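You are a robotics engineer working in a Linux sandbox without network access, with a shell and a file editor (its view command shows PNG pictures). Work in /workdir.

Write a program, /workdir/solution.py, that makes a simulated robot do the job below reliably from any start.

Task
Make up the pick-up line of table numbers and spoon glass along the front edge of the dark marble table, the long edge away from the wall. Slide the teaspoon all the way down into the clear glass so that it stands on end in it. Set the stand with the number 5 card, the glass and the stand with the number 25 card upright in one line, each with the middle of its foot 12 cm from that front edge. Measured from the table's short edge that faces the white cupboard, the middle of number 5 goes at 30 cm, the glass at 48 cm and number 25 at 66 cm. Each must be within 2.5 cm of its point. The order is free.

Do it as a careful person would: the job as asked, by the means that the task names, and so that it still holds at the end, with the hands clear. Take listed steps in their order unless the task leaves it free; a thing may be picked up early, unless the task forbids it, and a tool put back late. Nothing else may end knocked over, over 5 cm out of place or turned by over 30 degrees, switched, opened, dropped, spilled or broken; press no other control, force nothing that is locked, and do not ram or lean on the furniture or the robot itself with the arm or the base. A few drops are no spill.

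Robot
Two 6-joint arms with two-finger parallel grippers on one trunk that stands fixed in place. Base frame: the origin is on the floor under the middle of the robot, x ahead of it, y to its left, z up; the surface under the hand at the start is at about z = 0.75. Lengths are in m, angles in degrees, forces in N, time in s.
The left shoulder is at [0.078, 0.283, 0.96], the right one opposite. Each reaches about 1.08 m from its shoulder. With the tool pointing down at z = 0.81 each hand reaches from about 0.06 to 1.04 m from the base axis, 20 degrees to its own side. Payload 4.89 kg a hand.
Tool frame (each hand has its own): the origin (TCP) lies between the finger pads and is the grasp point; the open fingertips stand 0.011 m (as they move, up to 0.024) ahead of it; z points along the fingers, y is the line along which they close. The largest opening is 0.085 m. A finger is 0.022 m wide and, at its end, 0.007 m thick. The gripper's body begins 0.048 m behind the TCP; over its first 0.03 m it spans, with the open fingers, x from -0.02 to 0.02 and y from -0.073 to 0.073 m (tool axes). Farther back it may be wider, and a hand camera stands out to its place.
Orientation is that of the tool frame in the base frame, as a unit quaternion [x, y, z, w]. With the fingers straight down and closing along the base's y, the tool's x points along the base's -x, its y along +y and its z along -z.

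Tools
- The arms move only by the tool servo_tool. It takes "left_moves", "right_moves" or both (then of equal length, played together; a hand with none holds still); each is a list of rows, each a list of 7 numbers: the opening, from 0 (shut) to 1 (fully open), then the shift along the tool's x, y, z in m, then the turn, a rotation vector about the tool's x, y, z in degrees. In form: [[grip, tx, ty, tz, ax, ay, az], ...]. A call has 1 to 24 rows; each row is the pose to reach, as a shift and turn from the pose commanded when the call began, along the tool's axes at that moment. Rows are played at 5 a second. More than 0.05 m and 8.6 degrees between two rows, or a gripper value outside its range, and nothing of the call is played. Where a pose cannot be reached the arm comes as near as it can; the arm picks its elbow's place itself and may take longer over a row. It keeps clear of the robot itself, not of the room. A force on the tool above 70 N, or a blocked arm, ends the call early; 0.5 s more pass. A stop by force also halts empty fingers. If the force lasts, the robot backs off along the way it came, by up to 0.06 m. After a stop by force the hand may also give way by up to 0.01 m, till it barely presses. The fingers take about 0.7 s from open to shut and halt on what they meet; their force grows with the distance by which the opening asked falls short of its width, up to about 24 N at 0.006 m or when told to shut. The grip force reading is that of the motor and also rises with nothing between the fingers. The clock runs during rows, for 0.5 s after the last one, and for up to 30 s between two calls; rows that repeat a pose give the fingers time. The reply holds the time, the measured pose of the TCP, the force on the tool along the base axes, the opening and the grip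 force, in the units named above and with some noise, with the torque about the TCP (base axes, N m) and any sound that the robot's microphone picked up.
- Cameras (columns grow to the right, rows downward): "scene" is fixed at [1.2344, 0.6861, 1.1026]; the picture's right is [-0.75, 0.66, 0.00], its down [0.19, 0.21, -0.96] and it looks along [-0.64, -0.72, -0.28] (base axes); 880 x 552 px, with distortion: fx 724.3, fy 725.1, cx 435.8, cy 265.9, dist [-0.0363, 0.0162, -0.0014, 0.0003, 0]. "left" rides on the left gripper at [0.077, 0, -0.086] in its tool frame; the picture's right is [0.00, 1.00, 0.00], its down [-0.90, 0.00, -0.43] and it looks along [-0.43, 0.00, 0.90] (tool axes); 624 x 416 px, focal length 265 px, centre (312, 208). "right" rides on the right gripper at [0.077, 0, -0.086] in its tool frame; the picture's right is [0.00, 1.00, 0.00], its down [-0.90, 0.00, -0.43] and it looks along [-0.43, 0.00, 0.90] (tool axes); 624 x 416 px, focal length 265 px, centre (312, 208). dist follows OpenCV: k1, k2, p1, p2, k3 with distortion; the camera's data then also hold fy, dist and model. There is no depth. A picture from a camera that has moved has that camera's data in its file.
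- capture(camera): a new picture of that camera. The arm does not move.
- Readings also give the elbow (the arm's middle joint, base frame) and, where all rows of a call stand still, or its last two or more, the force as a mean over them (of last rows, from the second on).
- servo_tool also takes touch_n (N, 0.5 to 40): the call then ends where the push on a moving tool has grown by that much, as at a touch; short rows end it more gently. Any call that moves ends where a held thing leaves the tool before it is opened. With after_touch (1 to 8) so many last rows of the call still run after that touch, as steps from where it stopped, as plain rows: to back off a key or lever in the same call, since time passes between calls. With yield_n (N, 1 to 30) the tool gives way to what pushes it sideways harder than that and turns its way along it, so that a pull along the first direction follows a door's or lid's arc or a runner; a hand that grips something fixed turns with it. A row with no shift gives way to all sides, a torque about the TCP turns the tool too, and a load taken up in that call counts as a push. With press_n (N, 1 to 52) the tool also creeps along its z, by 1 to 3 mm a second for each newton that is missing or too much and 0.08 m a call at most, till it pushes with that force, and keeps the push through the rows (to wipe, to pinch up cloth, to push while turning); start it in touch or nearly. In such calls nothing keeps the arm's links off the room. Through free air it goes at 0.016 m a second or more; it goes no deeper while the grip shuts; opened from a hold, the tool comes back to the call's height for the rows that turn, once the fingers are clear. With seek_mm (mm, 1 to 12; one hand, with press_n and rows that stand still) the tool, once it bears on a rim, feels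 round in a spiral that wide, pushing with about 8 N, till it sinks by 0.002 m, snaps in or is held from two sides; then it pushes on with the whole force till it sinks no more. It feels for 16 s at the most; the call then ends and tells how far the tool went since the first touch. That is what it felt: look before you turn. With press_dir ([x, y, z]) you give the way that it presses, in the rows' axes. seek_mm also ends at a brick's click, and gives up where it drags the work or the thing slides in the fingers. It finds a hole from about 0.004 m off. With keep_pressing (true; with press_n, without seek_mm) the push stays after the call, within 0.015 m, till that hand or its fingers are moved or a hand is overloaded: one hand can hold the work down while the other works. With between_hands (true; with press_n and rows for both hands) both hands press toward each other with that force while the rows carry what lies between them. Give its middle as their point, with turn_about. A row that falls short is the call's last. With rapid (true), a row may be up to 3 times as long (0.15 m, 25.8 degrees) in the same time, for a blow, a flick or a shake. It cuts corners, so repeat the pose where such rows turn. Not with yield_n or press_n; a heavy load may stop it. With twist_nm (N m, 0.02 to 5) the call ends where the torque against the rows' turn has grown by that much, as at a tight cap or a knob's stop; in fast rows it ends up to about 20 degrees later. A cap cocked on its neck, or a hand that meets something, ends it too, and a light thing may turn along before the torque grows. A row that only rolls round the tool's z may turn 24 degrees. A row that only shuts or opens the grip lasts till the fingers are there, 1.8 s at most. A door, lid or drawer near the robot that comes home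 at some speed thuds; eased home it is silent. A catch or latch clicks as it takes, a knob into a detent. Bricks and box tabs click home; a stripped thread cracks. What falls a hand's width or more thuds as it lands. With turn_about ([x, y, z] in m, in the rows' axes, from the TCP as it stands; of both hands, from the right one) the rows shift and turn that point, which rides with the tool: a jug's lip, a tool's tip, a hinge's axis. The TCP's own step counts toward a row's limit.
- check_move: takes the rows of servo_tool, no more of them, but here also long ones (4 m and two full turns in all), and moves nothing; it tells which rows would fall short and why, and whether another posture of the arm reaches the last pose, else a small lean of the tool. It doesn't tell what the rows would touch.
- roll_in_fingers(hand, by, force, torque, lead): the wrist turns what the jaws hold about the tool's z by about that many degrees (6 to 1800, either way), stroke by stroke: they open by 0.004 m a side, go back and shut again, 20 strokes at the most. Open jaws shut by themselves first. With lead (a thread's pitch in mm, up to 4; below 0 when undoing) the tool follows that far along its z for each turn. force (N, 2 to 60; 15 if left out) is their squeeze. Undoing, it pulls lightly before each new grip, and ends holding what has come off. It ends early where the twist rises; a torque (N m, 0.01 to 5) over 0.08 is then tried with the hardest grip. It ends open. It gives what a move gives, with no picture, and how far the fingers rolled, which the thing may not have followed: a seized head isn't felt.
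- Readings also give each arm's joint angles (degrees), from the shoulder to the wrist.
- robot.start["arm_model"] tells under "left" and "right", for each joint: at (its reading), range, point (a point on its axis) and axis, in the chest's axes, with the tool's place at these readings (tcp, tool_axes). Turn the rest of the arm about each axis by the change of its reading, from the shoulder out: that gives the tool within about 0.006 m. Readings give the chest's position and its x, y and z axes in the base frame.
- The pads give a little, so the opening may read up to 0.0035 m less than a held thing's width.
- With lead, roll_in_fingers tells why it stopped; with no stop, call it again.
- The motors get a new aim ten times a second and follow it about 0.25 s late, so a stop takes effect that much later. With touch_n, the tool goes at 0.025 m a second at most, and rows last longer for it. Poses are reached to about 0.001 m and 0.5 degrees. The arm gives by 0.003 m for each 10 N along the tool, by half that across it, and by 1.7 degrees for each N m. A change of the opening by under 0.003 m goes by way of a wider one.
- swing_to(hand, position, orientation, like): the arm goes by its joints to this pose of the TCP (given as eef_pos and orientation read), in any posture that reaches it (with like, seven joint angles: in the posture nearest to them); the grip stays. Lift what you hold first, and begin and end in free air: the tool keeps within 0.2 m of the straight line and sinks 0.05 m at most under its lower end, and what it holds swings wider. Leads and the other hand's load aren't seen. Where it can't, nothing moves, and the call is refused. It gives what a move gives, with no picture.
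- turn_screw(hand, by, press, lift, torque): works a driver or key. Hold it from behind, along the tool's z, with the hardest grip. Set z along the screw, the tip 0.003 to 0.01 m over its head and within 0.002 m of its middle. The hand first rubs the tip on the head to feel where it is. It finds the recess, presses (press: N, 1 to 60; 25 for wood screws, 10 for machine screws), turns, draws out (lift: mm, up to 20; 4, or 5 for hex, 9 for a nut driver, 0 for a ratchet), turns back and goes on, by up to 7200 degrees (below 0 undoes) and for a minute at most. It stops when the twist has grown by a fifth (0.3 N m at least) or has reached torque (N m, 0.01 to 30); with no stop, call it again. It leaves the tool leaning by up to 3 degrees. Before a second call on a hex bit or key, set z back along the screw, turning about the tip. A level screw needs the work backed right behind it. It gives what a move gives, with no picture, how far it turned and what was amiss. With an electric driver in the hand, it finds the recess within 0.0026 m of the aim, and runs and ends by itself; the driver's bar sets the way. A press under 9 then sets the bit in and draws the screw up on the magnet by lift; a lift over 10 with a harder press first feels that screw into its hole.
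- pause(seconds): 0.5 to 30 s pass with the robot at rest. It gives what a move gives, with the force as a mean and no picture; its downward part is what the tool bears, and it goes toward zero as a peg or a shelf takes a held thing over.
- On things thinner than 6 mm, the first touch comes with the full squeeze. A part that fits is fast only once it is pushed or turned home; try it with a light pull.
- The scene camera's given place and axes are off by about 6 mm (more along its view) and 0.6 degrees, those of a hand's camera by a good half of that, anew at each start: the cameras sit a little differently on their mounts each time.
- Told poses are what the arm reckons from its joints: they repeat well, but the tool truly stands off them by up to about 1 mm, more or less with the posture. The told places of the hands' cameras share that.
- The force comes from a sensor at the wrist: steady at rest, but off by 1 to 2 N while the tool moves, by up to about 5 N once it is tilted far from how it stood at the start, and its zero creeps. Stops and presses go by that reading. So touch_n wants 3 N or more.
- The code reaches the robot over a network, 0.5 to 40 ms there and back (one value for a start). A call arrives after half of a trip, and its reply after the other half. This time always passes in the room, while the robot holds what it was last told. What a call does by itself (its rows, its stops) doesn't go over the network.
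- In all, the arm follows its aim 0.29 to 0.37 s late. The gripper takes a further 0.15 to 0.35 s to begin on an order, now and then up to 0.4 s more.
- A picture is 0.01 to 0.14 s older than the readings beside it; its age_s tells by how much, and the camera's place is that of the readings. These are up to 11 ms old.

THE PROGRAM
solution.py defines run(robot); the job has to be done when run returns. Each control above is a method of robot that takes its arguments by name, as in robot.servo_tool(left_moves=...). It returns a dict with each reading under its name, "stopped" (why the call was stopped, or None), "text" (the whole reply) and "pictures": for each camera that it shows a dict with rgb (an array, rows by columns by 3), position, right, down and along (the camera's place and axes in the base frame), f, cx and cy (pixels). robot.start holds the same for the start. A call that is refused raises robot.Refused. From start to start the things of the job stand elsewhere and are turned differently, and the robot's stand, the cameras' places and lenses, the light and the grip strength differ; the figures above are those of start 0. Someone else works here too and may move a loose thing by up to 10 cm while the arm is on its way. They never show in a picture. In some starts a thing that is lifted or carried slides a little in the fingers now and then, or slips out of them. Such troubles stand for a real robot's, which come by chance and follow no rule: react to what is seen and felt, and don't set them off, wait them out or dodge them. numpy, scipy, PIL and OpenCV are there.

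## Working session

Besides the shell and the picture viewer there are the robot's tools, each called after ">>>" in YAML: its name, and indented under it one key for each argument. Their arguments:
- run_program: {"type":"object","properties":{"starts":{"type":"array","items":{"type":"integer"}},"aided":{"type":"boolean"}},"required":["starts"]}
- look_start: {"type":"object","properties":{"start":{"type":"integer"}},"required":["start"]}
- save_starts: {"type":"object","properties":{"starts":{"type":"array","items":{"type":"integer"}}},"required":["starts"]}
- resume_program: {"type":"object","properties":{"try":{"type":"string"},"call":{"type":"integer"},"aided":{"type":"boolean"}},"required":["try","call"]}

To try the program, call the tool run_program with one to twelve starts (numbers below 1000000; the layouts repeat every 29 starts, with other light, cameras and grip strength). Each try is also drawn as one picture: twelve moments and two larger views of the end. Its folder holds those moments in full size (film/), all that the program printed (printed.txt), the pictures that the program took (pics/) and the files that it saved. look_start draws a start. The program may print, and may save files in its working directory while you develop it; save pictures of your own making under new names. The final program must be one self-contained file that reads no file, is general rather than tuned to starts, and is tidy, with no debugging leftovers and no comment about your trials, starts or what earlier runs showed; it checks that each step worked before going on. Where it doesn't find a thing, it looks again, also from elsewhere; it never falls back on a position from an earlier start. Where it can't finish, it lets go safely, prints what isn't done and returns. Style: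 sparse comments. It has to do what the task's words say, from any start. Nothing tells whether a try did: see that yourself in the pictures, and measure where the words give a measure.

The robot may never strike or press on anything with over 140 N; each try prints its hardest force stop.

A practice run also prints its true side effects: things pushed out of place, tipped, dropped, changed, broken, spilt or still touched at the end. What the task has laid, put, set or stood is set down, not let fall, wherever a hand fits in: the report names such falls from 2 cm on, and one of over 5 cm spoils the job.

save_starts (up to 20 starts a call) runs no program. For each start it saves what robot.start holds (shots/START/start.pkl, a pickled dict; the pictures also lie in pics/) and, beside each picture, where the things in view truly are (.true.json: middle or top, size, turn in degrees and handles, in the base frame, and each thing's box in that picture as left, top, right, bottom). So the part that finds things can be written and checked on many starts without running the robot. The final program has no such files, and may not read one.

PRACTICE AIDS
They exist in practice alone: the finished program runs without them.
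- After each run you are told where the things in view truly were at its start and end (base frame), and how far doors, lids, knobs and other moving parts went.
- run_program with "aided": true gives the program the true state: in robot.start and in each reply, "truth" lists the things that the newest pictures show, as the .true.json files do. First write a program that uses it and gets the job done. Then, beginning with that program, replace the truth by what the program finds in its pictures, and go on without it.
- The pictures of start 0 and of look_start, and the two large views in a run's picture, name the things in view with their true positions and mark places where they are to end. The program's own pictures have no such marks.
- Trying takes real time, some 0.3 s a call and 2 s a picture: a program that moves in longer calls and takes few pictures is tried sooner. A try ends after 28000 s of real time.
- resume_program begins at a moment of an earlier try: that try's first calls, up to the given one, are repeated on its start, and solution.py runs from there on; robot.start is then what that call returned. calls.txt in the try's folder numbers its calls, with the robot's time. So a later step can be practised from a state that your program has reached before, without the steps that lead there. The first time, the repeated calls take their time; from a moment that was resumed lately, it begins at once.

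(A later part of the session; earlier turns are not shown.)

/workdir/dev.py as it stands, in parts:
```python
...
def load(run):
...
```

```bash
cd /workdir && cat parts/f_things.py parts/g_scene.py
```

```text
# ---------------------------------------------------------------- the things
# A grasp style lists the stations of the hand's approach, each as (distance short of the thing, height, tilt).
# The hand looks at the thing from each station and shuts at the last.

YAWS = np.radians(np.arange(-190.0, 191.0, 10.0))


class Thing:
    opening = MAX_OPENING

    def __init__(self, xy, turn=0.0):
        self.xy, self.turn = np.array(xy), turn

    def grip_point(self):
        return self.xy

    def yaws(self):
        return YAWS

    def awkwardness(self, style, yaws):
        return 0.0

    def stations(self, style, yaws):
        """The tool poses of an approach, for one yaw or for each of several."""
        back, z, tilt = np.array(style).T
        yaws = np.asarray(yaws)[..., None]
        x, y = self.grip_point()
        return np.stack(np.broadcast_arrays(x - back * np.cos(yaws), y - back * np.sin(yaws), TABLE_Z + z, yaws, np.radians(tilt)), -1)

    def moved(self, xy, by):
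        """The same thing with its grip point at another place, and turned by an angle."""
        other = copy.copy(self)
        other.xy, other.turn = xy + turned(self.xy - self.grip_point(), by), self.turn + by
        return other

    def load(self, grasp):
        spheres = self.spheres()
        return np.c_[to_tool(grasp, spheres[:, :3]), spheres[:, 3]]

    def shapes(self):
        return self.gripped_shapes() + self.loose_shapes()

    def loose_shapes(self):
        return []


class Stand(Thing):
    kind, radius, widths, least_score = "stand", FOOT_R, (0.0005, 0.009), 0.33
    styles = [((0.14, 0.25, 10), (0.13, 0.15, 5 + tilt / 2), (0.085, z, tilt), (0.004, z, tilt))
              for tilt, z in ((45, 0.055), (55, 0.064), (65, 0.077))]

    def gripped_shapes(self):
        return [prism(self.xy, TABLE_Z, TABLE_Z + 0.012, FOOT_R), prism(self.xy, TABLE_Z, CARD_LOW, 0.003)]

    def loose_shapes(self):
        return [prism(self.xy, CARD_LOW - 0.004, CARD_TOP, 0.002, (CARD_HALF, 0.0), self.turn)]

    def spheres(self):
        return np.array([[*self.xy, TABLE_Z + z, r] for z, r in ((0.005, 0.037), (0.06, 0.01), (0.09, 0.01), (0.12, 0.015), (0.175, 0.046))])


class Glass(Thing):
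    """`lean` is set while the spoon stands in it: the spoon then leans toward `turn`."""
    kind, radius, widths, least_score = "glass", 0.04, (0.068, 0.082), 0.3
    styles = [((0.0, 0.25, min(tilt, 20)), (0.0, 0.15, tilt), (0.0, 0.118, tilt), (0.0, 0.073, tilt)) for tilt in (0, 12, 24, 35)]
    lean = None

    def awkwardness(self, style, yaws):
        return style[-1][2] / 100 + (0.0 if self.lean is None else 2 * np.abs(np.sin(yaws - self.turn)))

    def gripped_shapes(self):
        return [prism(self.xy, TABLE_Z, RIM_Z, self.radius)]

    def handle(self):
        if self.lean is None:
            return np.zeros((0, 3))
        rise = np.array([0.012, 0.028, 0.044])
        return at_height(self.xy + np.outer(RIM_R + rise * np.tan(self.lean), unit(self.turn)), RIM_Z + rise)

    def loose_shapes(self):
        return [prism(point, point[2] - 0.008, point[2] + 0.006, 0.008) for point in self.handle()]

    def spheres(self):
        return np.array([[*self.xy, TABLE_Z + z, 0.045] for z in (0.02, 0.072)] + [[*point, 0.012] for point in self.handle()])


class Spoon(Thing):
    kind, radius, widths, least_score = "spoon", SPOON_HALF, (0.003, 0.015), 0.3
    opening = 0.024
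    styles = [((0.0, 0.25, tilt), (0.0, 0.14, tilt), (0.0, 0.07, tilt), (0.0, 0.025, tilt)) for tilt in (-12, -4, 4)]

    def grip_point(self):
        return self.xy - 0.028 * unit(self.turn)

    def yaws(self):
        yaws = wrap(self.turn) + np.add.outer(np.pi * np.arange(-2, 3), np.radians([-8, 0, 8])).ravel()
        return yaws[np.abs(yaws) < YAWS[-1] + 0.5]

    def awkwardness(self, style, yaws):
        return abs(style[-1][2] - 4 * np.sign(np.cos(yaws - self.turn))) / 16 + 4 * np.abs(np.sin(yaws - self.turn))

    def tip(self):
        return at_height(self.xy + SPOON_HALF * unit(self.turn), SPOON_Z)

    def gripped_shapes(self):
        return [prism(self.xy, TABLE_Z, TABLE_Z + 0.014, 0.013, (SPOON_HALF - 0.012, 0.0), self.turn)]

    def spheres(self):
        return np.array([[*(self.xy + s * unit(self.turn)), SPOON_Z, r] for s, r in ((-0.06, 0.012), (0.0, 0.012), (0.03, 0.014), (0.055, 0.016))])


# ---------------------------------------------------------------- planning

LIFT = 0.03
SPOON_LEANS = np.radians([18.0, 24.0])
OVERHEAD = ((0.0, 0.27, -5), (0.07, 0.27, 8), (0.15, 0.27, 20))
OBLIQUE = ((0.16, 0.25, 32), (0.22, 0.26, 40), (0.29, 0.27, 43))


def rest_pose(arm):
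    return np.array([0.48, 0.54 * SIDE[arm.hand], 1.13, 0.0, 0.0])


def dip_stations(tip, glass, yaws, tilt):
    """Poses that hold a spoon's tip over the glass and then on its floor, and the empty hand's way out."""
    poses = Thing(glass.xy).stations([(0.006, z - TABLE_Z, np.degrees(tilt)) for z in (RIM_Z + 0.04, GLASS_FLOOR, GLASS_FLOOR)], yaws)
    axes = tool_axes(poses)
    poses[..., :3] -= axes @ tip
    poses[..., 2, :3] += 0.02 * UP[:3] - 0.07 * axes[..., 2, :, 2]
    return poses


class Scene:
    """Where everything stands, and the ways of moving it."""

    def __init__(self, arms, table, room):
        self.arms, self.table, self.room = arms, table, room
        self.things = {}

    def goal(self, name):
        return self.table.xy(LINE_DEPTH, LINE_PLACES[name])

    def other(self, arm):
        return self.arms[1 - self.arms.index(arm)]

    def space(self, arm, other_pose, skip=None, extra=(), opening=MAX_OPENING, load=None):
        shapes = [shape for thing in self.things.values() if thing is not skip for shape in thing.shapes()]
        return Space(arm.linkage, self.room, shapes + list(extra) + self.other(arm).shapes(other_pose), opening, load)

    def blockers(self, thing, xy):
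        """The names of the things that leave no room for this one at a place."""
        column = at_height(np.tile(xy, (3, 1)), TABLE_Z + np.array([0.005, 0.1, 0.17]))
        return [name for name, other in self.things.items() if other is not thing
                and min(prism_distance(column, shape).min() for shape in other.shapes()) < thing.radius + 0.022]

    def grasps(self, arm, thing):
        """Cost, style and yaw of each usable approach."""
        rest = rest_pose(self.other(arm))
        wide, narrow = (self.space(arm, rest, thing, thing.loose_shapes(), opening) for opening in (MAX_OPENING, thing.opening))
        yaws = thing.yaws()
        for style in thing.styles:
            poses = thing.stations(style, yaws)
            cost, usable = wide.strain(poses[:, :-1])
            last_cost, last_usable = narrow.strain(poses[:, -1:] + np.linspace(0, 0.7, 3)[:, None] * (poses[:, -2:-1] - poses[:, -1:]))
            cost = 0.5 * cost.sum(1) + last_cost.max(1) + thing.awkwardness(style, yaws) + 0.03 * np.abs(yaws)
            for index in np.flatnonzero(usable.all(1) & last_usable.all(1)):
                yield cost[index], style, yaws[index]

    def carry_route(self, arm, thing, grasp, start, end):
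        space = self.space(arm, rest_pose(self.other(arm)), thing, opening=thing.widths[1], load=thing.load(grasp))
        return space.route(start, end, climb=3.0)

    def best_plan(self, thing, options):
        """Of (cost, arm, style, yaw, end of the carry) options, the cheapest one with its route counted."""
        plans, tried = [], []
        for cost, arm, style, yaw, end in sorted(options, key=lambda option: option[0]):
            if len(tried) >= 10 or (plans and (len(plans) >= 3 or cost + 0.7 > min(plan[0] for plan in plans))):
                break
            if any(arm is a and abs(yaw - y) < 0.3 and abs(end[3] - e) < 0.3 for a, y, e in tried):
                continue
            tried.append((arm, yaw, end[3]))
            grasp = thing.stations(style, yaw)[-1]
            route = self.carry_route(arm, thing, grasp, grasp + LIFT * UP, end)
            if route is not None:
                plans.append((cost + route[1], arm, style, yaw, end))
        return min(plans, key=lambda plan: plan[0]) if plans else None

    def plan_move(self, thing, goal):
        options = []
        for arm in self.arms:
            space = self.space(arm, rest_pose(self.other(arm)), thing)
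            puts = {style: thing.moved(goal, 0.0).stations(style, YAWS)[:, -2:] for style in thing.styles}
            strains = {style: space.strain(puts[style]) for style in puts}
            for cost, style, yaw in self.grasps(arm, thing):
                put_cost, usable = strains[style]
                total = cost + put_cost.sum(1) + 0.12 * np.abs(YAWS - yaw)
                if thing.kind == "spoon":
                    total += 1 + np.cos(thing.turn + YAWS - yaw)
                index = np.where(usable.all(1), total, np.inf).argmin()
                if usable[index].all():
                    options.append((total[index], arm, style, yaw, puts[style][index, -1] + LIFT * UP))
        return self.best_plan(thing, options)

    def dips(self, arm, tip, tilt, yaws):
        """Costs (infinite where unusable) and stations for lowering a held spoon into the glass."""
        glass = self.things["glass"]
        poses = dip_stations(tip, glass, yaws, tilt)
        space = self.space(arm, rest_pose(self.other(arm)), self.things["spoon"], opening=Spoon.opening)
        space.shapes = [shape for shape in space.shapes if shape not in glass.shapes()]
        cost, usable = space.strain(poses)
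        return np.where(usable.all(1), cost.sum(1), np.inf), poses

    def plan_dip(self, spoon):
        options = []
        for arm in self.arms:
            for cost, style, yaw in self.grasps(arm, spoon):
                # With the bowl on the camera's side, tilting the hand up turns the bowl down.
                if np.cos(yaw - spoon.turn) < 0:
                    grasp = spoon.stations(style, yaw)[-1]
                    for rank, lean in enumerate(SPOON_LEANS):
                        total, poses = self.dips(arm, to_tool(grasp, spoon.tip()), grasp[4] + np.pi / 2 - lean, YAWS)
                        total = total + cost + 0.12 * np.abs(YAWS - yaw) + 0.25 * rank
                        if np.isfinite(total.min()):
                            options.append((total.min(), arm, style, yaw, poses[total.argmin(), 0]))
        return self.best_plan(spoon, options)

    def spare_places(self, thing):
        """Free places off the line where a thing can wait, the nearest first."""
        u, v = np.meshgrid(np.arange(0.1, 0.37, 0.04), np.arange(0.1, 1.05, 0.04))
        places = self.table.xy(u.ravel(), v.ravel())
        others = [self.goal(name) for name in LINE_PLACES] + [other.xy for other in self.things.values() if other is not thing]
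        room = np.minimum(np.linalg.norm(places[:, None] - others, axis=-1).min(1) - 0.04,
                          self.room.distance(at_height(places, TABLE_Z + 0.01))) - thing.radius
        cost = np.linalg.norm(places - thing.xy, axis=1) + 6 * np.maximum(0.09 - room, 0) + np.maximum(places[:, 0] - 0.75, 0)
        return places[np.argsort(cost)[:9:3]]

    def viewpoints(self, arm, other_pose, xy, styles, dislike):
        """Usable poses that look at a place, as (cost, pose); `dislike` prices the yaw."""
        poses = Thing(xy).stations(styles, YAWS).reshape(-1, 5)
        space = self.space(arm, other_pose)
        cost, usable = space.strain(poses, 0.07)
        eyes = from_tool(poses, CAMERA_AT[None])
        sight = eyes + np.linspace(0, 0.8, 17)[:, None] * (at_height(xy, TABLE_Z + 0.05) - eyes)
        hidden = np.min([prism_distance(sight, shape) for shape in space.shapes if np.hypot(*(shape[:2] - xy)) > 0.06]
                        + [self.room.distance(sight)], (0, 2))
        cost = cost + np.clip(1 - hidden / 0.04, 0, 1) + dislike(poses[:, 3]) + 0.3 * np.linalg.norm((poses - arm.pose) * POSE_SCALE, axis=1)
        cost += 0.15 * np.tile(np.arange(len(styles)), len(YAWS))
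        return [(cost[index], poses[index]) for index in np.flatnonzero(usable)]
```

```bash
cd /workdir && cat parts/h_job.py devlog.py dev.py build.py
```

```text
# ---------------------------------------------------------------- the job

# Rows of (u, v, yaw, tilt) for the right hand and for the left.
SWEEP = (((0.11, 0.13, 0, -8), (0.11, 0.70, 0, -8)), ((0.11, 0.42, 0, -8), (0.11, 1.0, 0, -8)),
         ((0.27, 0.46, -50, 0), (0.27, 1.0, -60, 0)), ((0.31, 0.36, 10, 10), (0.31, 0.84, -10, 10)),
         ((0.27, 0.13, 60, 0), (0.27, 0.66, 50, 0)))
TOLERANCE = 0.014


class Job:
    def __init__(self, robot):
        self.arms = [Arm(robot, hand) for hand in HANDS]
        self.scene = None

    # ---- looking

    def look_with_both(self, poses):
        ways = {}
        for arm, pose in zip(self.arms, poses):
            easy = np.r_[0.6, arm.linkage.base[1], pose[2:]]
            nearer = pose + np.linspace(0, 1, 40)[:, None] * (easy - pose)
            ways[arm] = nearer[np.argmax(arm.linkage.solve(nearer)[1] > 0.3)]
        drive(ways)
        return [arm.look() for arm in self.arms]

    def survey(self):
        drive({arm: np.r_[arm.pose[:2], 1.1, arm.pose[3:]] for arm in self.arms})
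        views = self.look_with_both([np.array([0.56, y, 1.12, 0.0, np.radians(-15)]) for y in (-0.35, 0.25)])
        table = find_table(views)
        if table is None:
            raise Hitch("the table was not found")
        for pair in SWEEP:
            views += self.look_with_both([np.r_[table.xy(u, v), 1.07, np.radians([yaw, tilt])] for u, v, yaw, tilt in pair])
        if not calibrate(views, table, {arm.hand: arm.mount for arm in self.arms}):
            raise Hitch("the marble showed too little")
        table = refine_table(views, table)
        if table is None:
            raise Hitch("the table's edges were not found")
        grid = table.grid(0.0015, 0.04)
        stands = []
        for score, xy, _ in search(views, table, "stand", grid, 12):
            turn, _, card = find_card(views, xy)
            if score > 0.4 and card > 0.4:
                stands.append(Stand(xy, turn))
        glass = Glass(search(views, table, "glass", grid, 12)[0][1])
        spoon = Spoon(*search(views, table, "spoon", grid, 12)[0][1:])
        ignore = [(thing.xy, thing.radius + 0.02) for thing in stands[:2] + [glass, spoon]]
        grid = table.grid(0.005)
        room = Room(table, grid, clutter_heights(views, table, grid, ignore), [arm.linkage.base for arm in self.arms])
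        self.scene = Scene(self.arms, table, room)
        self.scene.things = {"glass": glass, "spoon": spoon, "a": stands[0], "b": stands[1]}
        shapes = {name: self.read_card(self.scene.things[name], views) for name in "ab"}
        for name, number in zip(sorted(shapes, key=shapes.get), ("5", "25")):
            self.scene.things[number] = self.scene.things.pop(name)
        LOG.scene(self)  # DEV

    def read_card(self, stand, views):
        for attempt in range(3):
            turn, shift, _ = find_card(views, stand.xy)
            shapes = []
            for view in views:
                sight = view.pose()[0] - at_height(stand.xy, CARD_TOP - CARD_HALF)
                if abs(sight[:2] @ unit(turn + np.pi / 2)) > 0.4 * np.linalg.norm(sight) and np.linalg.norm(sight) < 0.5:
                    shapes.append(ink_shape(view, stand.xy + shift, turn))
            shapes = [shape for shape in shapes if shape is not None]
            LOG.say("card", shapes)  # DEV
            if shapes:
                return np.median(shapes)
            views = views + [self.look_at(stand.xy, OBLIQUE, lambda yaws: 3 * np.abs(np.cos(yaws - turn)))]
        raise Hitch("a card could not be read")

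    def look_at(self, xy, styles, dislike=lambda yaws: 0.0):
        """Bring the handier arm to a viewpoint and take a picture."""
        options = [(cost, pose, arm) for arm in self.arms
                   for cost, pose in self.scene.viewpoints(arm, rest_pose(self.scene.other(arm)), xy, styles, dislike)]
        if not options:
            raise Hitch("there is no viewpoint")
        _, pose, arm = min(options, key=lambda option: option[0])
        self.rest(self.scene.other(arm))
        self.travel(arm, pose)
        return arm.look()

    def locate(self, thing, views):
        """Update a thing's place from pictures; gives how far it was off, or None if it did not show."""
        for reach in (0.015, 0.14):
            grid = Grid.around(thing.xy, reach + 0.08, 0.0015)
            allowed = np.linalg.norm(grid.xy - thing.xy, axis=-1) < reach
            found = search(views, self.scene.table, thing.kind, grid, 4, allowed)
            LOG.found(thing, reach, found)  # DEV
            if found and found[0][0] > thing.least_score:
                _, xy, turn = found[0]
                off = np.linalg.norm(xy - thing.xy)
                if thing.kind == "spoon":
                    off, thing.turn = off + 0.05 * abs(wrap(turn - thing.turn)), thing.turn + wrap(turn - thing.turn)
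                thing.xy = xy
                return off
        return None

    def find_again(self, thing):
        views, yaws = [], []
        for attempt in range(4):
            views.append(self.look_at(thing.xy, OVERHEAD, lambda y: sum(2 * np.exp(-(y - old) ** 2 / 0.5) for old in yaws)))
            yaws.append(next(arm.pose[3] for arm in self.arms if arm.hand == views[-1].hand))
            if self.locate(thing, views) is not None:
                return
        raise Hitch(f"the {thing.kind} was not found again")

    # ---- moving

    def travel(self, arm, pose):
        route = self.scene.space(arm, self.scene.other(arm).pose).route(arm.pose, pose)
        if route is None:
            raise Hitch("there is no clear way for the hand")
        drive({arm: route[0][1:]})

    def rest(self, arm):
        if path_length(np.array([arm.pose, rest_pose(arm)])) > 0.01:
            self.travel(arm, rest_pose(arm))

    def pick(self, arm, thing, style, yaw):
        """Approach, look and shut the fingers; gives the grasp's yaw."""
        self.rest(self.scene.other(arm))
        for index in range(len(style) - 1):
            station = thing.stations(style, yaw)[index]
            if index == len(style) - 2 and thing.kind != "stand":
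                drive({arm: station})
            else:
                self.travel(arm, station)
            turn = thing.turn
            off = self.locate(thing, [arm.look()])
            if off is None or off > 0.012:
                raise Hitch(f"the {thing.kind} is not where it was")
            if thing.kind == "spoon":
                yaw += thing.turn - turn
        before, grasp = thing.stations(style, yaw)[-2:]
        arm.opening = thing.opening
        drive({arm: before})
        if thing.kind == "spoon":
            drive({arm: grasp + 0.008 * UP}, 0.015)
            if not arm.feel(grasp - 0.006 * UP, 0.001):
                raise Hitch("the fingers did not meet the table")
        elif arm.feel(grasp, 0.005 if thing.kind == "stand" else 0.003):
            drive({arm: before}, 0.015)
            raise Hitch(f"the fingers met something on their way to the {thing.kind}")
        arm.grip(0.0)
        if not thing.widths[0] < arm.width < thing.widths[1]:
            arm.grip(thing.opening)
            drive({arm: before}, 0.015)
            arm.grip(MAX_OPENING)
            raise Hitch(f"the fingers missed the {thing.kind}")
        return yaw

    def move(self, thing, goal, plan):
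        _, arm, style, yaw, end = plan
        yaw = self.pick(arm, thing, style, yaw)
        grasp = arm.pose
        end = np.r_[end[:2], grasp[2] + LIFT, end[3:]]
        route = self.scene.carry_route(arm, thing, grasp, grasp + LIFT * UP, end)
        drive({arm: grasp + LIFT * UP}, 0.012)
        arm.look()  # DEV
        drive({arm: route[0][1:]}, 0.022)
        arm.look()  # DEV
        arm.feel(end - (LIFT + 0.005) * UP, 0.002)
        vars(thing).update(vars(thing.moved(goal, arm.pose[3] - yaw)))
        arm.grip(thing.opening)
        drive({arm: thing.stations(style, arm.pose[3])[1 if thing.kind == "glass" else -2]}, 0.015)
        arm.opening = MAX_OPENING
        self.locate(thing, [arm.look()])
        self.rest(arm)

    def dip(self, spoon, plan):
        _, arm, style, yaw, end = plan
        glass, watcher = self.scene.things["glass"], self.scene.other(arm)
        self.pick(arm, spoon, style, yaw)
        grasp = arm.pose
        tip = to_tool(grasp, spoon.tip())
        route = self.scene.carry_route(arm, spoon, grasp, grasp + LIFT * UP, end)
        drive({arm: grasp + LIFT * UP}, 0.012)
        arm.look()  # DEV
        drive({arm: route[0][1:]}, 0.025)
        arm.look()  # DEV
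        del self.scene.things["spoon"]
        points = self.scene.viewpoints(watcher, arm.pose, glass.xy, OBLIQUE[1:], lambda yaws: np.abs(np.cos(yaws - end[3])))
        self.travel(watcher, min(points, key=lambda point: point[0])[1])
        self.locate(glass, [watcher.look()])
        over, down, away = dip_stations(tip, glass, end[3], end[4])
        drive({arm: over - 0.025 * UP}, 0.015)
        arm.feel(down + 0.012 * UP, 0.004)
        arm.feel(down - 0.008 * UP, 0.001)
        arm.look(), watcher.look()  # DEV
        arm.grip(Spoon.opening)
        drive({arm: away}, 0.015)
        arm.grip(MAX_OPENING)
        arm.look(), watcher.look()  # DEV
        glass.turn, glass.lean = end[3], np.radians(32)
        self.rest(watcher)
        self.rest(arm)

    # ---- deciding

    def misplaced(self):
        things = self.scene.things
        return [name for name in ("glass", "5", "25") if np.linalg.norm(things[name].xy - self.scene.goal(name)) > TOLERANCE]

    def steps(self):
        """What could be done next, the most useful first, as (thing, goal); the spoon's goal is None."""
        scene, todo = self.scene, self.misplaced()
        blockers = {name: scene.blockers(scene.things[name], scene.goal(name)) for name in todo}
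        free = [(scene.things[name], scene.goal(name)) for name in todo if not blockers[name]]
        dip = [(scene.things["spoon"], None)] if "spoon" in scene.things else []
        if "glass" not in todo or blockers["glass"] == ["spoon"]:
            yield from dip
        yield from free
        for name in dict.fromkeys(sum(blockers.values(), []) + ["spoon"] * len(dip)):
            yield from ((scene.things[name], place) for place in scene.spare_places(scene.things[name]))

    def step(self):
        for thing, goal in self.steps():
            plan = self.scene.plan_dip(thing) if goal is None else self.scene.plan_move(thing, goal)
            LOG.plan(thing, goal, plan)  # DEV
            if plan is not None:
                return self.dip(thing, plan) if goal is None else self.move(thing, goal, plan)
        raise Hitch("nothing that is left to do is within reach")

    def work(self):
        self.survey()
        for _ in range(8):
            if not self.misplaced() and "spoon" not in self.scene.things:
                break
            try:
                self.step()
            except Hitch as hitch:
                print("Trying again:", hitch)
        for k in range(2):  # DEV
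            self.look_at(self.scene.things["glass"].xy, OVERHEAD, lambda y: 2 * np.abs(y - (k - 0.5) * 1.4))  # DEV
        for arm in self.arms:
            self.rest(arm)


def run(robot):
    LOG.begin(robot)  # DEV
    try:
        Job(robot).work()
    except Hitch as hitch:
        print("Not done:", hitch)
    finally:  # DEV
        LOG.end()  # DEV


class Log:
    def begin(s, robot):
        import time
        s.views, s.start, s.truth, s.robot, s.n, s.lines = [], robot.start, {}, robot, 0, []
        s.t0 = time.time(); s.extra = {}
        s.note(robot.start)
        real = robot.capture
        outer = s
        class R:
            pass
        def capture(**k):
            r = real(**k); outer.note(r); outer.last_truth = r.get('truth'); return r
        try: robot.capture = capture
        except Exception as e: print('nopatch', e)
        s.last_truth = None
    def note(s, r):
        for t in r.get('truth') or []:
            s.truth.setdefault(t['name'], []).append(t)
    def say(s, *a):
        s.lines.append(' '.join(str(x) for x in a))
    def call(s, arm, r, options):
        s.n += 1
        p = arm.pose
        s.say(f"  t{r['clock']:.1f} {arm.hand[0]} {p[0]:.4f} {p[1]:.4f} {p[2]:.4f} y{np.degrees(p[3]):.1f} t{np.degrees(p[4]):.1f} w{arm.width:.4f} g{arm.squeeze} F{arm.force.tolist()} M{arm.moment.tolist()}", options or '', r['stopped'] or '', '|' + r['text'][-150:] if r['stopped'] or 'reach' in r['text'] or 'sound' in r['text'].lower() else '')
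        s.extra['reply'] = r
    def view(s, arm, picture):
        p = dict(picture); p.update(hand=arm.hand, tcp=arm.pose[:3].copy(), quat=Rotation.from_matrix(arm.axes).as_quat(), opening=arm.opening, width=arm.width, truth=s.last_truth, pose=arm.pose.copy(), mount=arm.mount.copy())
        p['rgb'] = cv2.imencode('.png', np.asarray(p['rgb'], np.uint8))[1]
        s.views.append(p); s.say(f' view {len(s.views) - 1} {arm.hand}')
    def true(s, thing):
        name = dict(stand='table number', glass='tumbler', spoon='teaspoon')[thing.kind]
        c = [t for t in s.last_truth or [] if t['name'] == name]
        return min(c, key=lambda t: np.linalg.norm(np.array(t['centre'][:2]) - thing.xy)) if c else None
    def found(s, thing, reach, found):
        t = s.true(thing)
        out = ''
        for sc, xy, turn in found[:2]:
            out += f' [{sc:.2f} off {1e3 * np.linalg.norm(xy - thing.xy):.1f}'
            if t: out += f" err {np.round(1e3 * (xy - t['centre'][:2]), 1)}" + (f" {np.degrees(wrap(turn - np.radians(t['yaw']))):.1f}deg" if thing.kind == 'spoon' else '')
            out += ']'
        s.say(' found', thing.kind, reach, out)
    def scene(s, job):
        sc = job.scene
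        s.extra['table'] = (sc.table.corner, sc.table.angle); s.extra['mounts'] = {a.hand: a.mount.copy() for a in job.arms}
        s.say('table', sc.table.corner, np.degrees(sc.table.angle), {k: (np.round(t.xy, 3).tolist(), round(np.degrees(t.turn))) for k, t in sc.things.items()})
    def plan(s, thing, goal, plan):
        import time
        s.say(f'PLAN {thing.kind} {np.round(thing.xy, 3)} -> {None if goal is None else np.round(goal, 3)}', plan and f'cost {plan[0]:.2f} {plan[1].hand} tilt {plan[2][-1][2]} yaw {np.degrees(plan[3]):.0f} -> {np.degrees(plan[4][3:]).round()}', f'real {time.time() - s.t0:.0f}')
    def end(s):
        import pickle
        pickle.dump(dict(views=s.views, start={k: v for k, v in s.start.items() if k != 'pictures'}, extra={k: v for k, v in s.extra.items() if k != 'reply'}), open('data.pkl', 'wb'))
        open('log.txt', 'w').write('\n'.join(s.lines) + '\n')


LOG = Log()
import pickle,glob,numpy as np,cv2,json,time,sys
for f in sorted(glob.glob('/workdir/parts/*.py')): exec(compile(open(f).read(),f,'exec'))
def load(run):
    d=pickle.load(open(run+'/data.pkl','rb'))
    th={}
    for src in [d['start']['truth']]+[v['truth'] for v in d['views']]:
        for t in src:
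            c=t.get('centre',t.get('top'))
            n=t['name']
            if n=='table number': n+='R' if c[1]<0 else 'L'
            th[n]=t
    d['truth']=th
    d['mounts']={h:np.zeros(6) for h in HANDS}
    d['V']=[View(v['hand'],v,d['mounts'][v['hand']],np.array(v['tcp']),Rotation.from_quat(v['quat']).as_matrix(),v.get('opening',0.085)) for v in d['views']]
    return d
key=lambda s:int(s.split('start')[1])
RUNS4=sorted(glob.glob('/workdir/runs/004_*'),key=key)
RUNS5=sorted(glob.glob('/workdir/runs/005_*'),key=key)
def prep(run):
    import os
    d=load(run)
    c=run.replace('/runs/','/cache/')+'.pkl'
    if os.path.exists(c):
        m,co,an=pickle.load(open(c,'rb'))
        for h in HANDS: d['mounts'][h][:]=m[h]
        d['table']=Table(co,an)
    else:
        t=find_table(d['V'][:2]); calibrate(d['V'],t,d['mounts']); t=refine_table(d['V'],t); d['table']=t
        os.makedirs('/workdir/cache',exist_ok=True); pickle.dump((d['mounts'],t.corner,t.angle),open(c,'wb'))
    return d
np.set_printoptions(precision=1,suppress=True,linewidth=200)
def loadrun(run):
    d=pickle.load(open(f'/workdir/runs/{run}/data.pkl','rb'))
    for v in d['views']: v['rgb']=cv2.imdecode(v['rgb'],1)
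    d['mounts']=d['extra'].get('mounts',{h:np.zeros(6) for h in HANDS}); d['table']=Table(*d['extra'].get('table',((0.55,-0.478),0)))
    d['V']=[View(v['hand'],v,d['mounts'][v['hand']],np.array(v['tcp']),Rotation.from_quat(v['quat']).as_matrix(),v['opening']) for v in d['views']]
    return d
def sheet(ims,cols,name='m1.png',scale=1):
    ims=[cv2.resize(np.ascontiguousarray(i),None,fx=scale,fy=scale,interpolation=cv2.INTER_CUBIC) if scale!=1 else i for i in ims]
    while len(ims)%cols: ims.append(np.zeros_like(ims[0]))
    cv2.imwrite('/workdir/'+name,np.vstack([np.hstack(ims[i:i+cols]) for i in range(0,len(ims),cols)])[...,::-1])
exec(open('/workdir/devlog.py').read())
import glob,sys
src=''.join(open(f).read() for f in sorted(glob.glob('/workdir/parts/*.py')))
if 'final' in sys.argv:
    src=''.join(l for l in src.splitlines(True) if not l.rstrip().endswith('# DEV'))
else:
    src+=open('/workdir/devlog.py').read()
open('/workdir/solution.py','w').write(src)
compile(src,'solution.py','exec'); print(len(src.splitlines()),'lines')
```

```bash
cd /workdir && ls runs | tr '\n' ' ' && cat show.py tr.py && cat runs/011_start1/log.txt | cut -c1-170 && nproc
```

```text
003_start0 004_start0 004_start1 004_start12 004_start16 004_start17 004_start2 004_start21 004_start24 004_start25 004_start26 004_start3 004_start8 005_start10 005_start12 005_start15 005_start20 005_start25 005_start27 005_start29 005_start4 005_start46 005_start7 006_start1 007_start1 007_start23 008_start1 008_start14 008_start2 008_start23 009_start14 009_start2 009_start23 010_start1 010_start14 010_start19 010_start2 010_start21 010_start9 011_start0 011_start1 011_start14 011_start19 from dev import *
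d=loadrun(sys.argv[1]); ids=list(map(int,sys.argv[2:]))
ims=[]
for i in ids:
    im=d['views'][i]['rgb'].copy(); cv2.putText(im,str(i),(5,20),0,0.7,(255,255,0),2); ims.append(im)
    print(i,[(t['name'][:8],t.get('centre'),t.get('yaw'),t.get('tilt')) for t in d['views'][i]['truth'] or [] if t['name'] in('teaspoon','tumbler')])
sheet(ims,2 if len(ids)<5 else 3,scale=1 if len(ids)<5 else 0.75)
from dev import *
d=loadrun(sys.argv[1]); name=sys.argv[2]
last=None
for i,v in enumerate(d['views']):
    c=[t for t in v['truth'] or [] if t['name']==name]
    if c:
        t=min(c,key=lambda t:np.linalg.norm(np.array(t['centre'])-v['tcp']))
        if t['centre']!=last or len(sys.argv)>3: print(i,v['hand'],np.round(v['tcp'],3).tolist(),t['centre'],t['yaw'],t.get('tilt'))
        last=t['centre']
  t1.9 r 0.5303 -0.1809 1.0998 y0.0 t0.0 w0.0850 g0.0 F[-0.1, 0.2, 0.0] M[-0.02, -0.01, -0.01]   
  t1.9 l 0.6637 0.3815 1.1002 y0.0 t0.1 w0.0850 g0.0 F[0.1, 0.0, -0.9] M[-0.01, 0.01, -0.01]   
  t4.1 r 0.5599 -0.3501 1.1197 y0.0 t-15.1 w0.0850 g0.0 F[-0.2, 0.2, 0.5] M[-0.04, -0.05, -0.01]   
  t4.1 l 0.5607 0.2503 1.1202 y0.0 t-15.1 w0.0850 g0.1 F[0.9, 0.4, -0.2] M[-0.05, 0.15, 0.01]   
 view 0 right
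 view 1 left
  t6.3 r 0.6560 -0.3460 1.0700 y-0.0 t-7.9 w0.0850 g0.0 F[-0.5, -0.2, 0.5] M[0.02, -0.09, 0.0]   
  t6.3 l 0.6557 0.2240 1.0694 y0.1 t-8.0 w0.0850 g0.1 F[-0.2, 0.5, -0.3] M[-0.08, -0.02, 0.02]   
 view 2 right
 view 3 left
  t9.3 r 0.6562 -0.0550 1.0696 y0.0 t-8.3 w0.0850 g0.1 F[-0.9, -0.4, 0.2] M[0.06, -0.16, -0.01]   
  t9.3 l 0.6564 0.5244 1.0687 y0.0 t-8.0 w0.0850 g0.1 F[0.3, 0.1, -0.5] M[-0.01, 0.06, 0.01]   
 view 4 right
 view 5 left
  t12.4 r 0.7939 -0.0584 1.0701 y-50.1 t-0.0 w0.0850 g0.0 F[-0.3, -0.1, 0.5] M[0.03, -0.04, 0.0]   
  t12.4 l 0.8164 0.5229 1.0699 y-60.3 t-0.1 w0.0850 g0.1 F[0.1, -0.3, -0.1] M[0.05, 0.02, 0.0]   
 view 6 right
 view 7 left
  t15.5 r 0.8557 -0.1159 1.0704 y9.8 t10.1 w0.0850 g0.0 F[-1.2, 0.0, 0.7] M[0.02, -0.15, 0.01]   
  t15.5 l 0.8562 0.3644 1.0706 y-9.9 t9.9 w0.0850 g0.1 F[0.2, 0.2, -0.5] M[-0.04, 0.03, -0.01]   
 view 8 right
 view 9 left
  t18.8 r 0.8174 -0.3460 1.0702 y60.0 t0.1 w0.0850 g0.1 F[-0.5, 0.4, 0.1] M[-0.06, -0.07, 0.0]   
  t18.8 l 0.8162 0.1837 1.0699 y49.8 t0.0 w0.0850 g0.0 F[0.8, 0.1, -0.3] M[-0.01, 0.13, 0.01]   
 view 10 right
 view 11 left
card [np.float64(0.28902557955147745)]
card []
  t36.4 r 0.4816 -0.5418 1.1309 y0.2 t-0.3 w0.0850 g0.0 F[0.5, 0.4, -0.3] M[-0.05, 0.06, 0.0]   
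  t41.3 l 0.7236 -0.0989 1.0001 y-69.6 t31.8 w0.0850 g0.0 F[0.2, 0.0, 0.2] M[0.04, 0.04, 0.0]   
 view 12 left
card [np.float64(-0.5717969568909547)]
table [ 0.54976968 -0.48084519] -0.04944194703355617 {'glass': ([0.853, 0.225], 0), 'spoon': ([0.606, 0.237], 230), '5': ([0.777, -0.25], 20), '25': ([0.755, 0.453], 174)
PLAN glass [0.853 0.225] -> [ 0.67  -0.001] cost 0.29 left tilt 0 yaw 0 -> [0. 0.] real 57
  t45.6 l 0.8540 0.2241 0.9986 y-0.1 t0.0 w0.0850 g0.0 F[0.2, -0.1, -0.2] M[0.01, 0.03, 0.01]   
 view 13 left
 found glass 0.015  [0.50 off 2.0 err [ 0.1 -1.1]]
  t47.5 l 0.8550 0.2247 0.9003 y-0.1 t0.1 w0.0850 g0.0 F[0.2, 0.5, 0.0] M[-0.07, 0.04, 0.01]   
 view 14 left
 found glass 0.015  [0.63 off 0.5 err [ 0.6 -1.1]]
  t49.1 l 0.8558 0.2251 0.8678 y-0.1 t0.1 w0.0850 g0.1 F[0.3, -0.2, 0.0] M[0.04, 0.05, 0.0]   
 view 15 left
 found glass 0.015  [0.68 off 0.3 err [ 0.9 -1. ]]
  t50.6 l 0.8559 0.2252 0.8679 y-0.1 t-0.3 w0.0850 g0.1 F[-0.1, -0.1, -0.1] M[0.02, -0.02, 0.01]   
  t54.3 l 0.8564 0.2248 0.8228 y0.2 t-0.1 w0.0850 g0.1 F[0.2, 0.2, 0.1] M[-0.02, 0.03, 0.02] {'touch_n': 3.0}  
  t56.1 l 0.8564 0.2249 0.8231 y0.2 t-0.1 w0.0792 g43.9 F[-0.1, 0.0, -0.1] M[-0.02, -0.03, 0.03]   
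  t58.0 l 0.8563 0.2248 0.8529 y0.2 t-0.1 w0.0792 g44.0 F[0.1, 0.2, -3.3] M[-0.03, 0.02, -0.01]   
 view 16 left
  t62.1 l 0.6703 -0.0011 0.8532 y0.2 t-0.1 w0.0792 g43.7 F[0.0, 0.1, -3.1] M[-0.01, 0.01, 0.01]   
 view 17 left
  t66.2 l 0.6706 -0.0013 0.8234 y-0.1 t0.3 w0.0792 g43.7 F[-0.4, -0.1, -2.2] M[0.02, -0.03, 0.0] {'touch_n': 3.0} stopped in row 18 (left hand): the force on the tool cha
  t67.9 l 0.6706 -0.0013 0.8234 y-0.1 t0.3 w0.0850 g0.0 F[0.4, 0.0, -0.2] M[0.01, 0.05, 0.0]   
  t70.3 l 0.6695 -0.0011 0.9001 y-0.1 t0.3 w0.0850 g0.0 F[0.5, 0.2, -1.0] M[-0.03, 0.08, 0.0]   
 view 18 left
 found glass 0.015  [0.66 off 1.0 err [ 0.9 -0.9]]
  t74.9 l 0.4821 0.5402 1.1310 y-0.1 t-0.2 w0.0850 g0.1 F[0.1, 0.0, -0.6] M[0.01, 0.01, 0.01]   
PLAN spoon [0.606 0.237] -> None cost 0.71 left tilt -4 yaw 50 -> [10. 68.] real 85
  t78.7 l 0.6247 0.2582 0.9995 y49.7 t-4.0 w0.0850 g0.0 F[0.0, 0.5, -0.6] M[-0.07, 0.02, 0.01]   
 view 19 left
 found spoon 0.015  [0.53 off 0.3 err [ 0.3 -0.1] -0.4deg]
  t81.0 l 0.6242 0.2585 0.8899 y49.6 t-4.0 w0.0850 g0.0 F[0.1, 0.0, -0.1] M[0.01, 0.02, 0.03]   
 view 20 left
 found spoon 0.015  [0.64 off 0.2 err [0.3 0.1] 0.0deg]
  t83.1 l 0.6240 0.2586 0.8202 y49.6 t-4.0 w0.0850 g0.0 F[-0.2, -0.3, 0.0] M[0.04, -0.01, 0.03]   
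 view 21 left
 found spoon 0.015  [0.63 off 0.6 err [ 0.2 -0.5] -0.3deg]
  t85.7 l 0.6249 0.2579 0.8203 y49.9 t-4.0 w0.0246 g0.1 F[0.1, 0.0, 0.0] M[0.0, 0.02, 0.01]   
  t87.5 l 0.6239 0.2578 0.7825 y49.9 t-4.0 w0.0246 g0.1 F[-0.1, -0.4, -0.2] M[0.06, -0.01, 0.01]   
  t90.2 l 0.6242 0.2579 0.7755 y49.6 t-4.0 w0.0246 g0.0 F[0.1, -0.2, 0.0] M[0.02, 0.0, 0.0] {'touch_n': 3.0} stopped in row 11 (left hand): the force on the tool changed 
  t92.0 l 0.6242 0.2579 0.7758 y49.6 t-4.0 w0.0082 g43.6 F[0.2, 0.3, 0.6] M[-0.04, 0.03, 0.01]   
  t94.3 l 0.6242 0.2578 0.8050 y49.6 t-4.1 w0.0082 g44.2 F[0.0, -0.2, -1.1] M[0.02, 0.01, 0.0]   
 view 22 left
  t98.0 l 0.6606 0.1518 0.9057 y29.5 t35.3 w0.0082 g43.5 F[0.3, 1.1, -0.8] M[-0.11, 0.01, -0.07]   
  t101.6 l 0.6771 -0.0005 0.9794 y9.8 t68.2 w0.0082 g43.7 F[0.6, 1.3, -0.6] M[-0.12, -0.01, -0.12]   
 view 23 left
  t106.3 r 0.6697 -0.2213 1.0096 y90.2 t39.9 w0.0850 g0.0 F[-1.7, 2.0, 0.3] M[-0.27, -0.19, -0.16]   
 view 24 right
 found glass 0.015  [0.33 off 2.7 err [-0.6 -3.1]]
  t108.1 l 0.6761 -0.0025 0.9550 y9.8 t68.2 w0.0082 g43.7 F[0.8, 0.7, 0.0] M[-0.09, 0.06, -0.02]   
  t112.9 l 0.6756 -0.0020 0.8730 y10.1 t67.6 w0.0082 g44.1 F[0.7, 1.2, -0.3] M[-0.12, 0.03, -0.09] {'touch_n': 3.0}  
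  t116.7 l 0.6755 -0.0022 0.8600 y10.1 t68.0 w0.0082 g43.8 F[0.5, 0.6, 0.4] M[-0.1, 0.03, -0.05] {'touch_n': 3.0} stopped in row 16 (left hand): the force on the tool cha
 view 25 left
 view 26 right
  t118.4 l 0.6755 -0.0022 0.8601 y10.1 t68.0 w0.0238 g0.1 F[0.6, 0.6, 0.0] M[-0.09, 0.02, -0.04]   
  t120.9 l 0.6114 -0.0143 0.9067 y10.1 t68.3 w0.0238 g0.0 F[1.1, 0.6, -0.6] M[-0.06, -0.03, -0.02]   
  t123.1 l 0.6114 -0.0143 0.9067 y10.1 t68.3 w0.0850 g0.1 F[1.3, 0.9, -0.7] M[-0.09, -0.04, -0.06]   
 view 27 left
 view 28 right
  t127.9 r 0.4793 -0.5399 1.1299 y-0.1 t-0.2 w0.0850 g0.0 F[-0.1, -0.2, -0.5] M[0.04, -0.02, -0.02]   
  t132.7 l 0.4811 0.5402 1.1310 y-0.1 t-0.5 w0.0850 g0.0 F[-0.1, -0.2, -0.5] M[0.02, -0.02, 0.0]   
PLAN stand [ 0.777 -0.25 ] -> [ 0.67  -0.181] cost 0.23 right tilt 55 yaw 90 -> [90. 55.] real 137
  t137.0 r 0.7779 -0.3900 1.0014 y90.0 t10.0 w0.0850 g0.0 F[-0.9, 0.1, 0.3] M[-0.02, -0.15, -0.02]   
 view 29 right
 found stand 0.015  [0.44 off 0.8 err [-0.7 -1.7]]
  t139.2 r 0.7770 -0.3807 0.9002 y89.8 t32.8 w0.0850 g0.0 F[-1.7, 1.3, 0.2] M[-0.18, -0.22, -0.13]   
 view 30 right
 found stand 0.015  [0.53 off 0.6 err [-0.4 -2.2]]
  t141.4 r 0.7776 -0.3361 0.8137 y90.2 t54.6 w0.0850 g0.1 F[-1.9, 2.0, 0.6] M[-0.25, -0.17, -0.21]   
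 view 31 right
 found stand 0.015  [0.27 off 9.7 err [ -0.1 -11.9]]
 found stand 0.14  [0.30 off 11.1 err [-0.4  8.9]] [0.23 off 69.5 err [ 21.5 -68.2]]
PLAN stand [ 0.778 -0.251] -> [ 0.67  -0.181] cost 0.23 right tilt 55 yaw 90 -> [90. 55.] real 145
  t144.4 r 0.7771 -0.3923 1.0002 y89.8 t10.1 w0.0850 g0.0 F[-0.6, 0.6, -0.1] M[-0.07, -0.09, -0.02]   
 view 32 right
 found stand 0.015  [0.45 off 0.7 err [-1.1 -2.2]]
  t146.6 r 0.7770 -0.3807 0.8998 y90.1 t32.8 w0.0850 g0.2 F[-1.5, 0.9, 0.7] M[-0.18, -0.19, -0.1]   
 view 33 right
 found stand 0.015  [0.53 off 0.4 err [-0.8 -2.4]]
  t148.7 r 0.7766 -0.3371 0.8141 y90.3 t54.9 w0.0850 g0.0 F[-2.6, 2.1, 0.7] M[-0.27, -0.24, -0.3]   
 view 34 right
 found stand 0.015  [0.36 off 2.4 err [ 0.4 -4.5]]
  t150.3 r 0.7789 -0.3378 0.8140 y89.7 t54.8 w0.0850 g0.1 F[-2.4, 2.1, 0.2] M[-0.21, -0.2, -0.3]   
  t154.3 r 0.7777 -0.2573 0.8144 y89.7 t54.8 w0.0850 g0.1 F[-2.0, 1.7, 0.1] M[-0.16, -0.2, -0.25] {'touch_n': 3.0}  
  t156.8 r 0.7778 -0.2572 0.8142 y89.9 t55.0 w0.0035 g39.6 F[-2.3, 1.8, 0.6] M[-0.22, -0.23, -0.29]   
  t158.7 r 0.7781 -0.2575 0.8437 y89.9 t54.9 w0.0035 g39.3 F[-2.6, 1.8, -0.9] M[-0.19, -0.23, -0.32]   
 view 35 right
  t161.1 r 0.6694 -0.1852 0.8444 y90.3 t55.2 w0.0035 g39.5 F[-2.2, 2.4, -0.8] M[-0.24, -0.19, -0.27]   
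 view 36 right
  t165.3 r 0.6705 -0.1858 0.8143 y89.8 t55.1 w0.0035 g39.4 F[-1.9, 2.2, 0.4] M[-0.2, -0.18, -0.27] {'touch_n': 3.0} stopped in row 18 (right hand): the force on the tool 
  t167.3 r 0.6705 -0.1858 0.8143 y89.8 t55.1 w0.0850 g0.1 F[-2.3, 2.6, 0.1] M[-0.22, -0.2, -0.28]   
  t169.8 r 0.6697 -0.2654 0.8141 y89.9 t55.2 w0.0850 g0.1 F[-2.1, 2.4, 0.6] M[-0.28, -0.19, -0.27]   
 view 37 right
 found stand 0.015  [0.35 off 0.9 err [-0.7 -4.7]]
  t174.7 r 0.4791 -0.5393 1.1300 y0.1 t0.3 w0.0850 g0.0 F[-0.5, -0.1, 0.0] M[0.03, -0.09, 0.0]   
PLAN stand [0.755 0.453] -> [0.67  0.179] cost 0.36 left tilt 55 yaw -100 -> [-100.   55.] real 171
  t179.3 l 0.7802 0.5910 1.0005 y-99.9 t9.6 w0.0850 g0.1 F[-0.1, -0.4, 0.1] M[0.06, -0.01, 0.01]   
 view 38 left
 found stand 0.015  [0.49 off 0.1 err [-0.4 -0.8]]
  t181.4 l 0.7783 0.5814 0.8999 y-100.0 t32.7 w0.0850 g0.1 F[0.0, 0.1, 0.4] M[0.02, 0.0, 0.03]   
 view 39 left
 found stand 0.015  [0.57 off 0.6 err [ 0.1 -0.4]]
  t183.6 l 0.7710 0.5365 0.8141 y-100.0 t55.0 w0.0850 g0.1 F[0.2, -0.2, 0.1] M[0.02, 0.04, 0.03]   
 view 40 left
 found stand 0.015  [0.36 off 1.4 err [ 0.9 -1.6]]
  t185.1 l 0.7710 0.5365 0.8141 y-100.0 t55.0 w0.0850 g0.1 F[0.5, -0.4, 0.0] M[0.03, 0.06, -0.01]   
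  t189.2 l 0.7573 0.4563 0.8142 y-99.9 t55.1 w0.0850 g0.1 F[0.4, 0.1, -0.2] M[-0.04, 0.08, -0.01] {'touch_n': 3.0}  
  t191.7 l 0.7573 0.4563 0.8143 y-100.0 t55.1 w0.0035 g39.8 F[0.6, 0.0, -0.1] M[-0.1, 0.06, -0.04]   
  t193.5 l 0.7574 0.4561 0.8440 y-100.0 t55.0 w0.0035 g39.6 F[0.4, -0.3, -1.6] M[-0.04, 0.06, -0.02]   
 view 41 left
  t197.6 l 0.6705 0.1829 0.8447 y-100.0 t55.1 w0.0035 g39.9 F[0.5, 0.1, -1.0] M[0.01, 0.07, -0.02]   
 view 42 left
  t201.7 l 0.6714 0.1832 0.8140 y-100.0 t55.1 w0.0035 g39.7 F[0.7, -0.2, 0.4] M[0.06, 0.08, -0.01] {'touch_n': 3.0} stopped in row 18 (left hand): the force on the tool c
  t203.8 l 0.6714 0.1832 0.8140 y-100.0 t55.1 w0.0850 g0.1 F[0.5, 0.0, 0.3] M[0.03, 0.06, -0.01]   
  t206.2 l 0.6850 0.2624 0.8141 y-100.1 t54.7 w0.0850 g0.0 F[0.3, -0.8, 0.3] M[0.09, 0.03, -0.02]   
 view 43 left
 found stand 0.015  [0.27 off 1.6 err [ 0.3 -0.6]]
 found stand 0.14  [0.28 off 91.9 err [-76.9  49.4]] [0.27 off 1.6 err [ 0.3 -0.6]]
  t211.4 l 0.4805 0.5407 1.1300 y-0.2 t0.0 w0.0850 g0.0 F[0.2, 0.1, 0.0] M[-0.01, 0.03, -0.02]   
  t215.9 r 0.6676 -0.0038 1.0195 y-39.7 t-5.0 w0.0850 g0.0 F[-0.4, 0.2, 0.4] M[-0.03, -0.07, -0.01]   
 view 44 right
  t219.4 r 0.6691 -0.0041 1.0200 y39.7 t-5.1 w0.0850 g0.0 F[-0.2, -0.3, 0.4] M[0.04, -0.04, 0.0]   
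 view 45 right
  t223.9 r 0.4798 -0.5405 1.1300 y0.0 t-0.2 w0.0850 g0.0 F[-0.1, 0.5, -0.1] M[-0.06, -0.02, 0.0]   
2
```

```bash
cd /workdir && cat exp3.py exp_common.py && cat t11.py t13.py && cat shots/0/pics/*scene*.true.json | python -c "
import json,sys
for t in json.load(sys.stdin): print(t)" | cut -c1-300
```

```text
ASK = [0.0]

def run(robot):
    job = truth_job(robot); sc = job.scene
    out = open('res.txt', 'w')
    thing = sc.things['spoon']
    try:
        for k in range(9):
            ASK[0] = (0.0, 0.0045)[k % 2]
            plan = sc.plan_dip(thing)
            if plan is None: print('noplan', file=out); break
            _, arm, style, yaw, end = plan
            try:
                job.pick(arm, thing, style, yaw)
            except Hitch as h:
                print(h, file=out); continue
            g = arm.pose
            def report():
                arm.look(); t = LOG.true(thing)
                print('w%.1f' % (arm.width * 1e3), t and (np.round(1e3 * to_tool(arm.pose, np.array(t['centre']))).astype(int).tolist(), t.get('tilt')), end=' | ', file=out)
            print('FM'[k % 2], 't', style[-1][2], 'Fz', arm.force[2], 'g', arm.squeeze, end=' ', file=out)
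            route = sc.carry_route(arm, thing, g, g + LIFT * UP, end)[0]
            try:
                drive({arm: g + 0.03 * UP}, 0.012); report()
                drive({arm: route[1:]}, 0.025); report()
                drive({arm: route[::-1][1:]}, 0.025); report()
                drive({arm: g + 0.002 * UP}, 0.012)
                print('OK', file=out)
                arm.grip(thing.opening)
                drive({arm: g + 0.1 * UP})
            except Hitch as h:
                print('DROP', str(h)[20:60], file=out)
            out.flush()
            arm.grip(MAX_OPENING)
            job.rest(arm); job.look_at(thing.xy, OVERHEAD); job.locate(thing, None)
    except Hitch as h:
        print('END', h, file=out)
    finally:
        LOG.end()


def truth_job(robot):
    LOG.begin(robot)
    job = Job(robot)
    drive({arm: np.r_[arm.pose[:2], 1.1, arm.pose[3:]] for arm in job.arms})
    job.look_with_both([np.array([0.62, y, 1.12, 0.0, np.radians(5)]) for y in (-0.2, 0.3)])
    th = {n: v[-1] for n, v in LOG.truth.items()}
    T = th['dark marble table']['top']; table = Table((T[0] - .351, T[1] - .602), 0.0)
    grid = table.grid(0.005); H = np.zeros(grid.shape)
    if 'standing paper napkin' in th: H[np.abs(grid.xy - th['standing paper napkin']['centre'][:2]).max(-1) < 0.07] = 0.13
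    sc = job.scene = Scene(job.arms, table, Room(table, grid, H, [a.linkage.base for a in job.arms]))
    g = lambda t: (t['centre'][:2], np.radians(t['yaw']))
    st = sorted(LOG.truth['table number'], key=lambda t: t['centre'][1])
    sc.things = {'glass': Glass(th['tumbler']['centre'][:2]), 'spoon': Spoon(*g(th['teaspoon'])), '5': Stand(*g(st[0])), '25': Stand(*g(st[-1]))}
    def locate(thing, views):
        t = LOG.true(thing)
        if t is None: return None
        off = np.linalg.norm(thing.xy - t['centre'][:2]); thing.xy = np.array(t['centre'][:2])
        if thing.kind != 'glass': thing.turn += wrap(np.radians(t['yaw']) - thing.turn)
        return off
    job.locate = locate
    return job


# offline planning on the 29 layouts with true places (clutter from truth boxes)
from dev import *
exec(open('devlog.py').read())
class FakeRobot:
    def __init__(s,start): s.start=start
def layout(s):
    st=pickle.load(open(f'shots/{s}/start.pkl','rb')); th={}
    for c in ['scene','right','left']:
        for t in json.load(open(f'shots/{s}/pics/000_{c}.true.json'))['things']:
            cc=t.get('centre',t.get('top')); n=t['name']
            if n=='table number': n+='R' if cc[1]<0 else 'L'
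            th[n]=t
    T=th['dark marble table']['top']; table=Table((T[0]-.351,T[1]-.602),0.0)
    job=Job(FakeRobot(st)); grid=table.grid(0.005); H=np.zeros(grid.shape)
    if 'standing paper napkin' in th:
        H[np.abs(grid.xy-th['standing paper napkin']['centre'][:2]).max(-1)<0.08]=0.13
    sc=job.scene=Scene(job.arms,table,Room(table,grid,H,[a.linkage.base for a in job.arms]))
    g=lambda n:(th[n]['centre'][:2],np.radians(th[n].get('yaw',0)))
    sc.things={'glass':Glass(g('tumbler')[0]),'spoon':Spoon(*g('teaspoon')),'5':Stand(*g('table numberR')),'25':Stand(*g('table numberL'))}
    for a in job.arms: a.pose=rest_pose(a)
    return job
def simulate(job):
    sc=job.scene; out=[]
    for k in range(8):
        if not job.misplaced() and 'spoon' not in sc.things: return out,True
        for thing,goal in job.steps():
            t=time.time()
            plan=sc.plan_dip(thing) if goal is None else sc.plan_move(thing,goal)
            if plan is None: out.append(f'{thing.kind} NOPLAN'); continue
            c,arm,style,yaw,end=plan
            out.append(f"{thing.kind} {arm.hand[0]} c{c:.1f} t{style[-1][2]} y{np.degrees(yaw):.0f}>{np.degrees(end[3]):.0f} {time.time()-t:.0f}s")
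            if goal is None:
                del sc.things['spoon']; sc.things['glass'].turn=end[3]; sc.things['glass'].lean=0.56; out[-1]+=f' T{np.degrees(end[4]):.0f}'
            else: vars(thing).update(vars(thing.moved(goal,end[3]-yaw)))
            break
        else: return out,False
    return out,False
if __name__=='__main__':
    for s in map(int,sys.argv[1:]):
        try: job=layout(s)
        except KeyError as e: print(s,'missing',e); continue
        out,ok=simulate(job); print(s,ok,' | '.join(out),flush=True)
from dev import *
def truth_xy(d,name): return [np.array(t['centre'][:2]) for k,t in d['truth'].items() if k.startswith(name)]
for r in (RUNS4+RUNS5)[int(sys.argv[1])::2]:
    d=prep(r); t=d['table']; g=t.grid(0.0015,0.04); out=r.split('/')[-1]
    for kind,name in (('stand','table number'),('glass','tumbler'),('spoon','teaspoon')):
        f=search(d['V'],t,kind,g,12); tr=truth_xy(d,name)
        err=lambda m:min(np.linalg.norm(m[1]-x) for x in tr)
        good=[m for m in f if err(m)<0.01]; bad=[m for m in f if err(m)>=0.01]
        out+=f' | {kind} '
        for m in good+bad[:1]:
            judge(d['V'],t,kind,m[1],m[2]); out+=f"{'T' if err(m)<.01 else 'f'}{m[0]:.2f}(s{LOG.parts[1]:.1f}"+(f' e{err(m)*1e3:.1f}) ' if err(m)<.01 else ') ')
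    print(out,flush=True)
time_s
things
```

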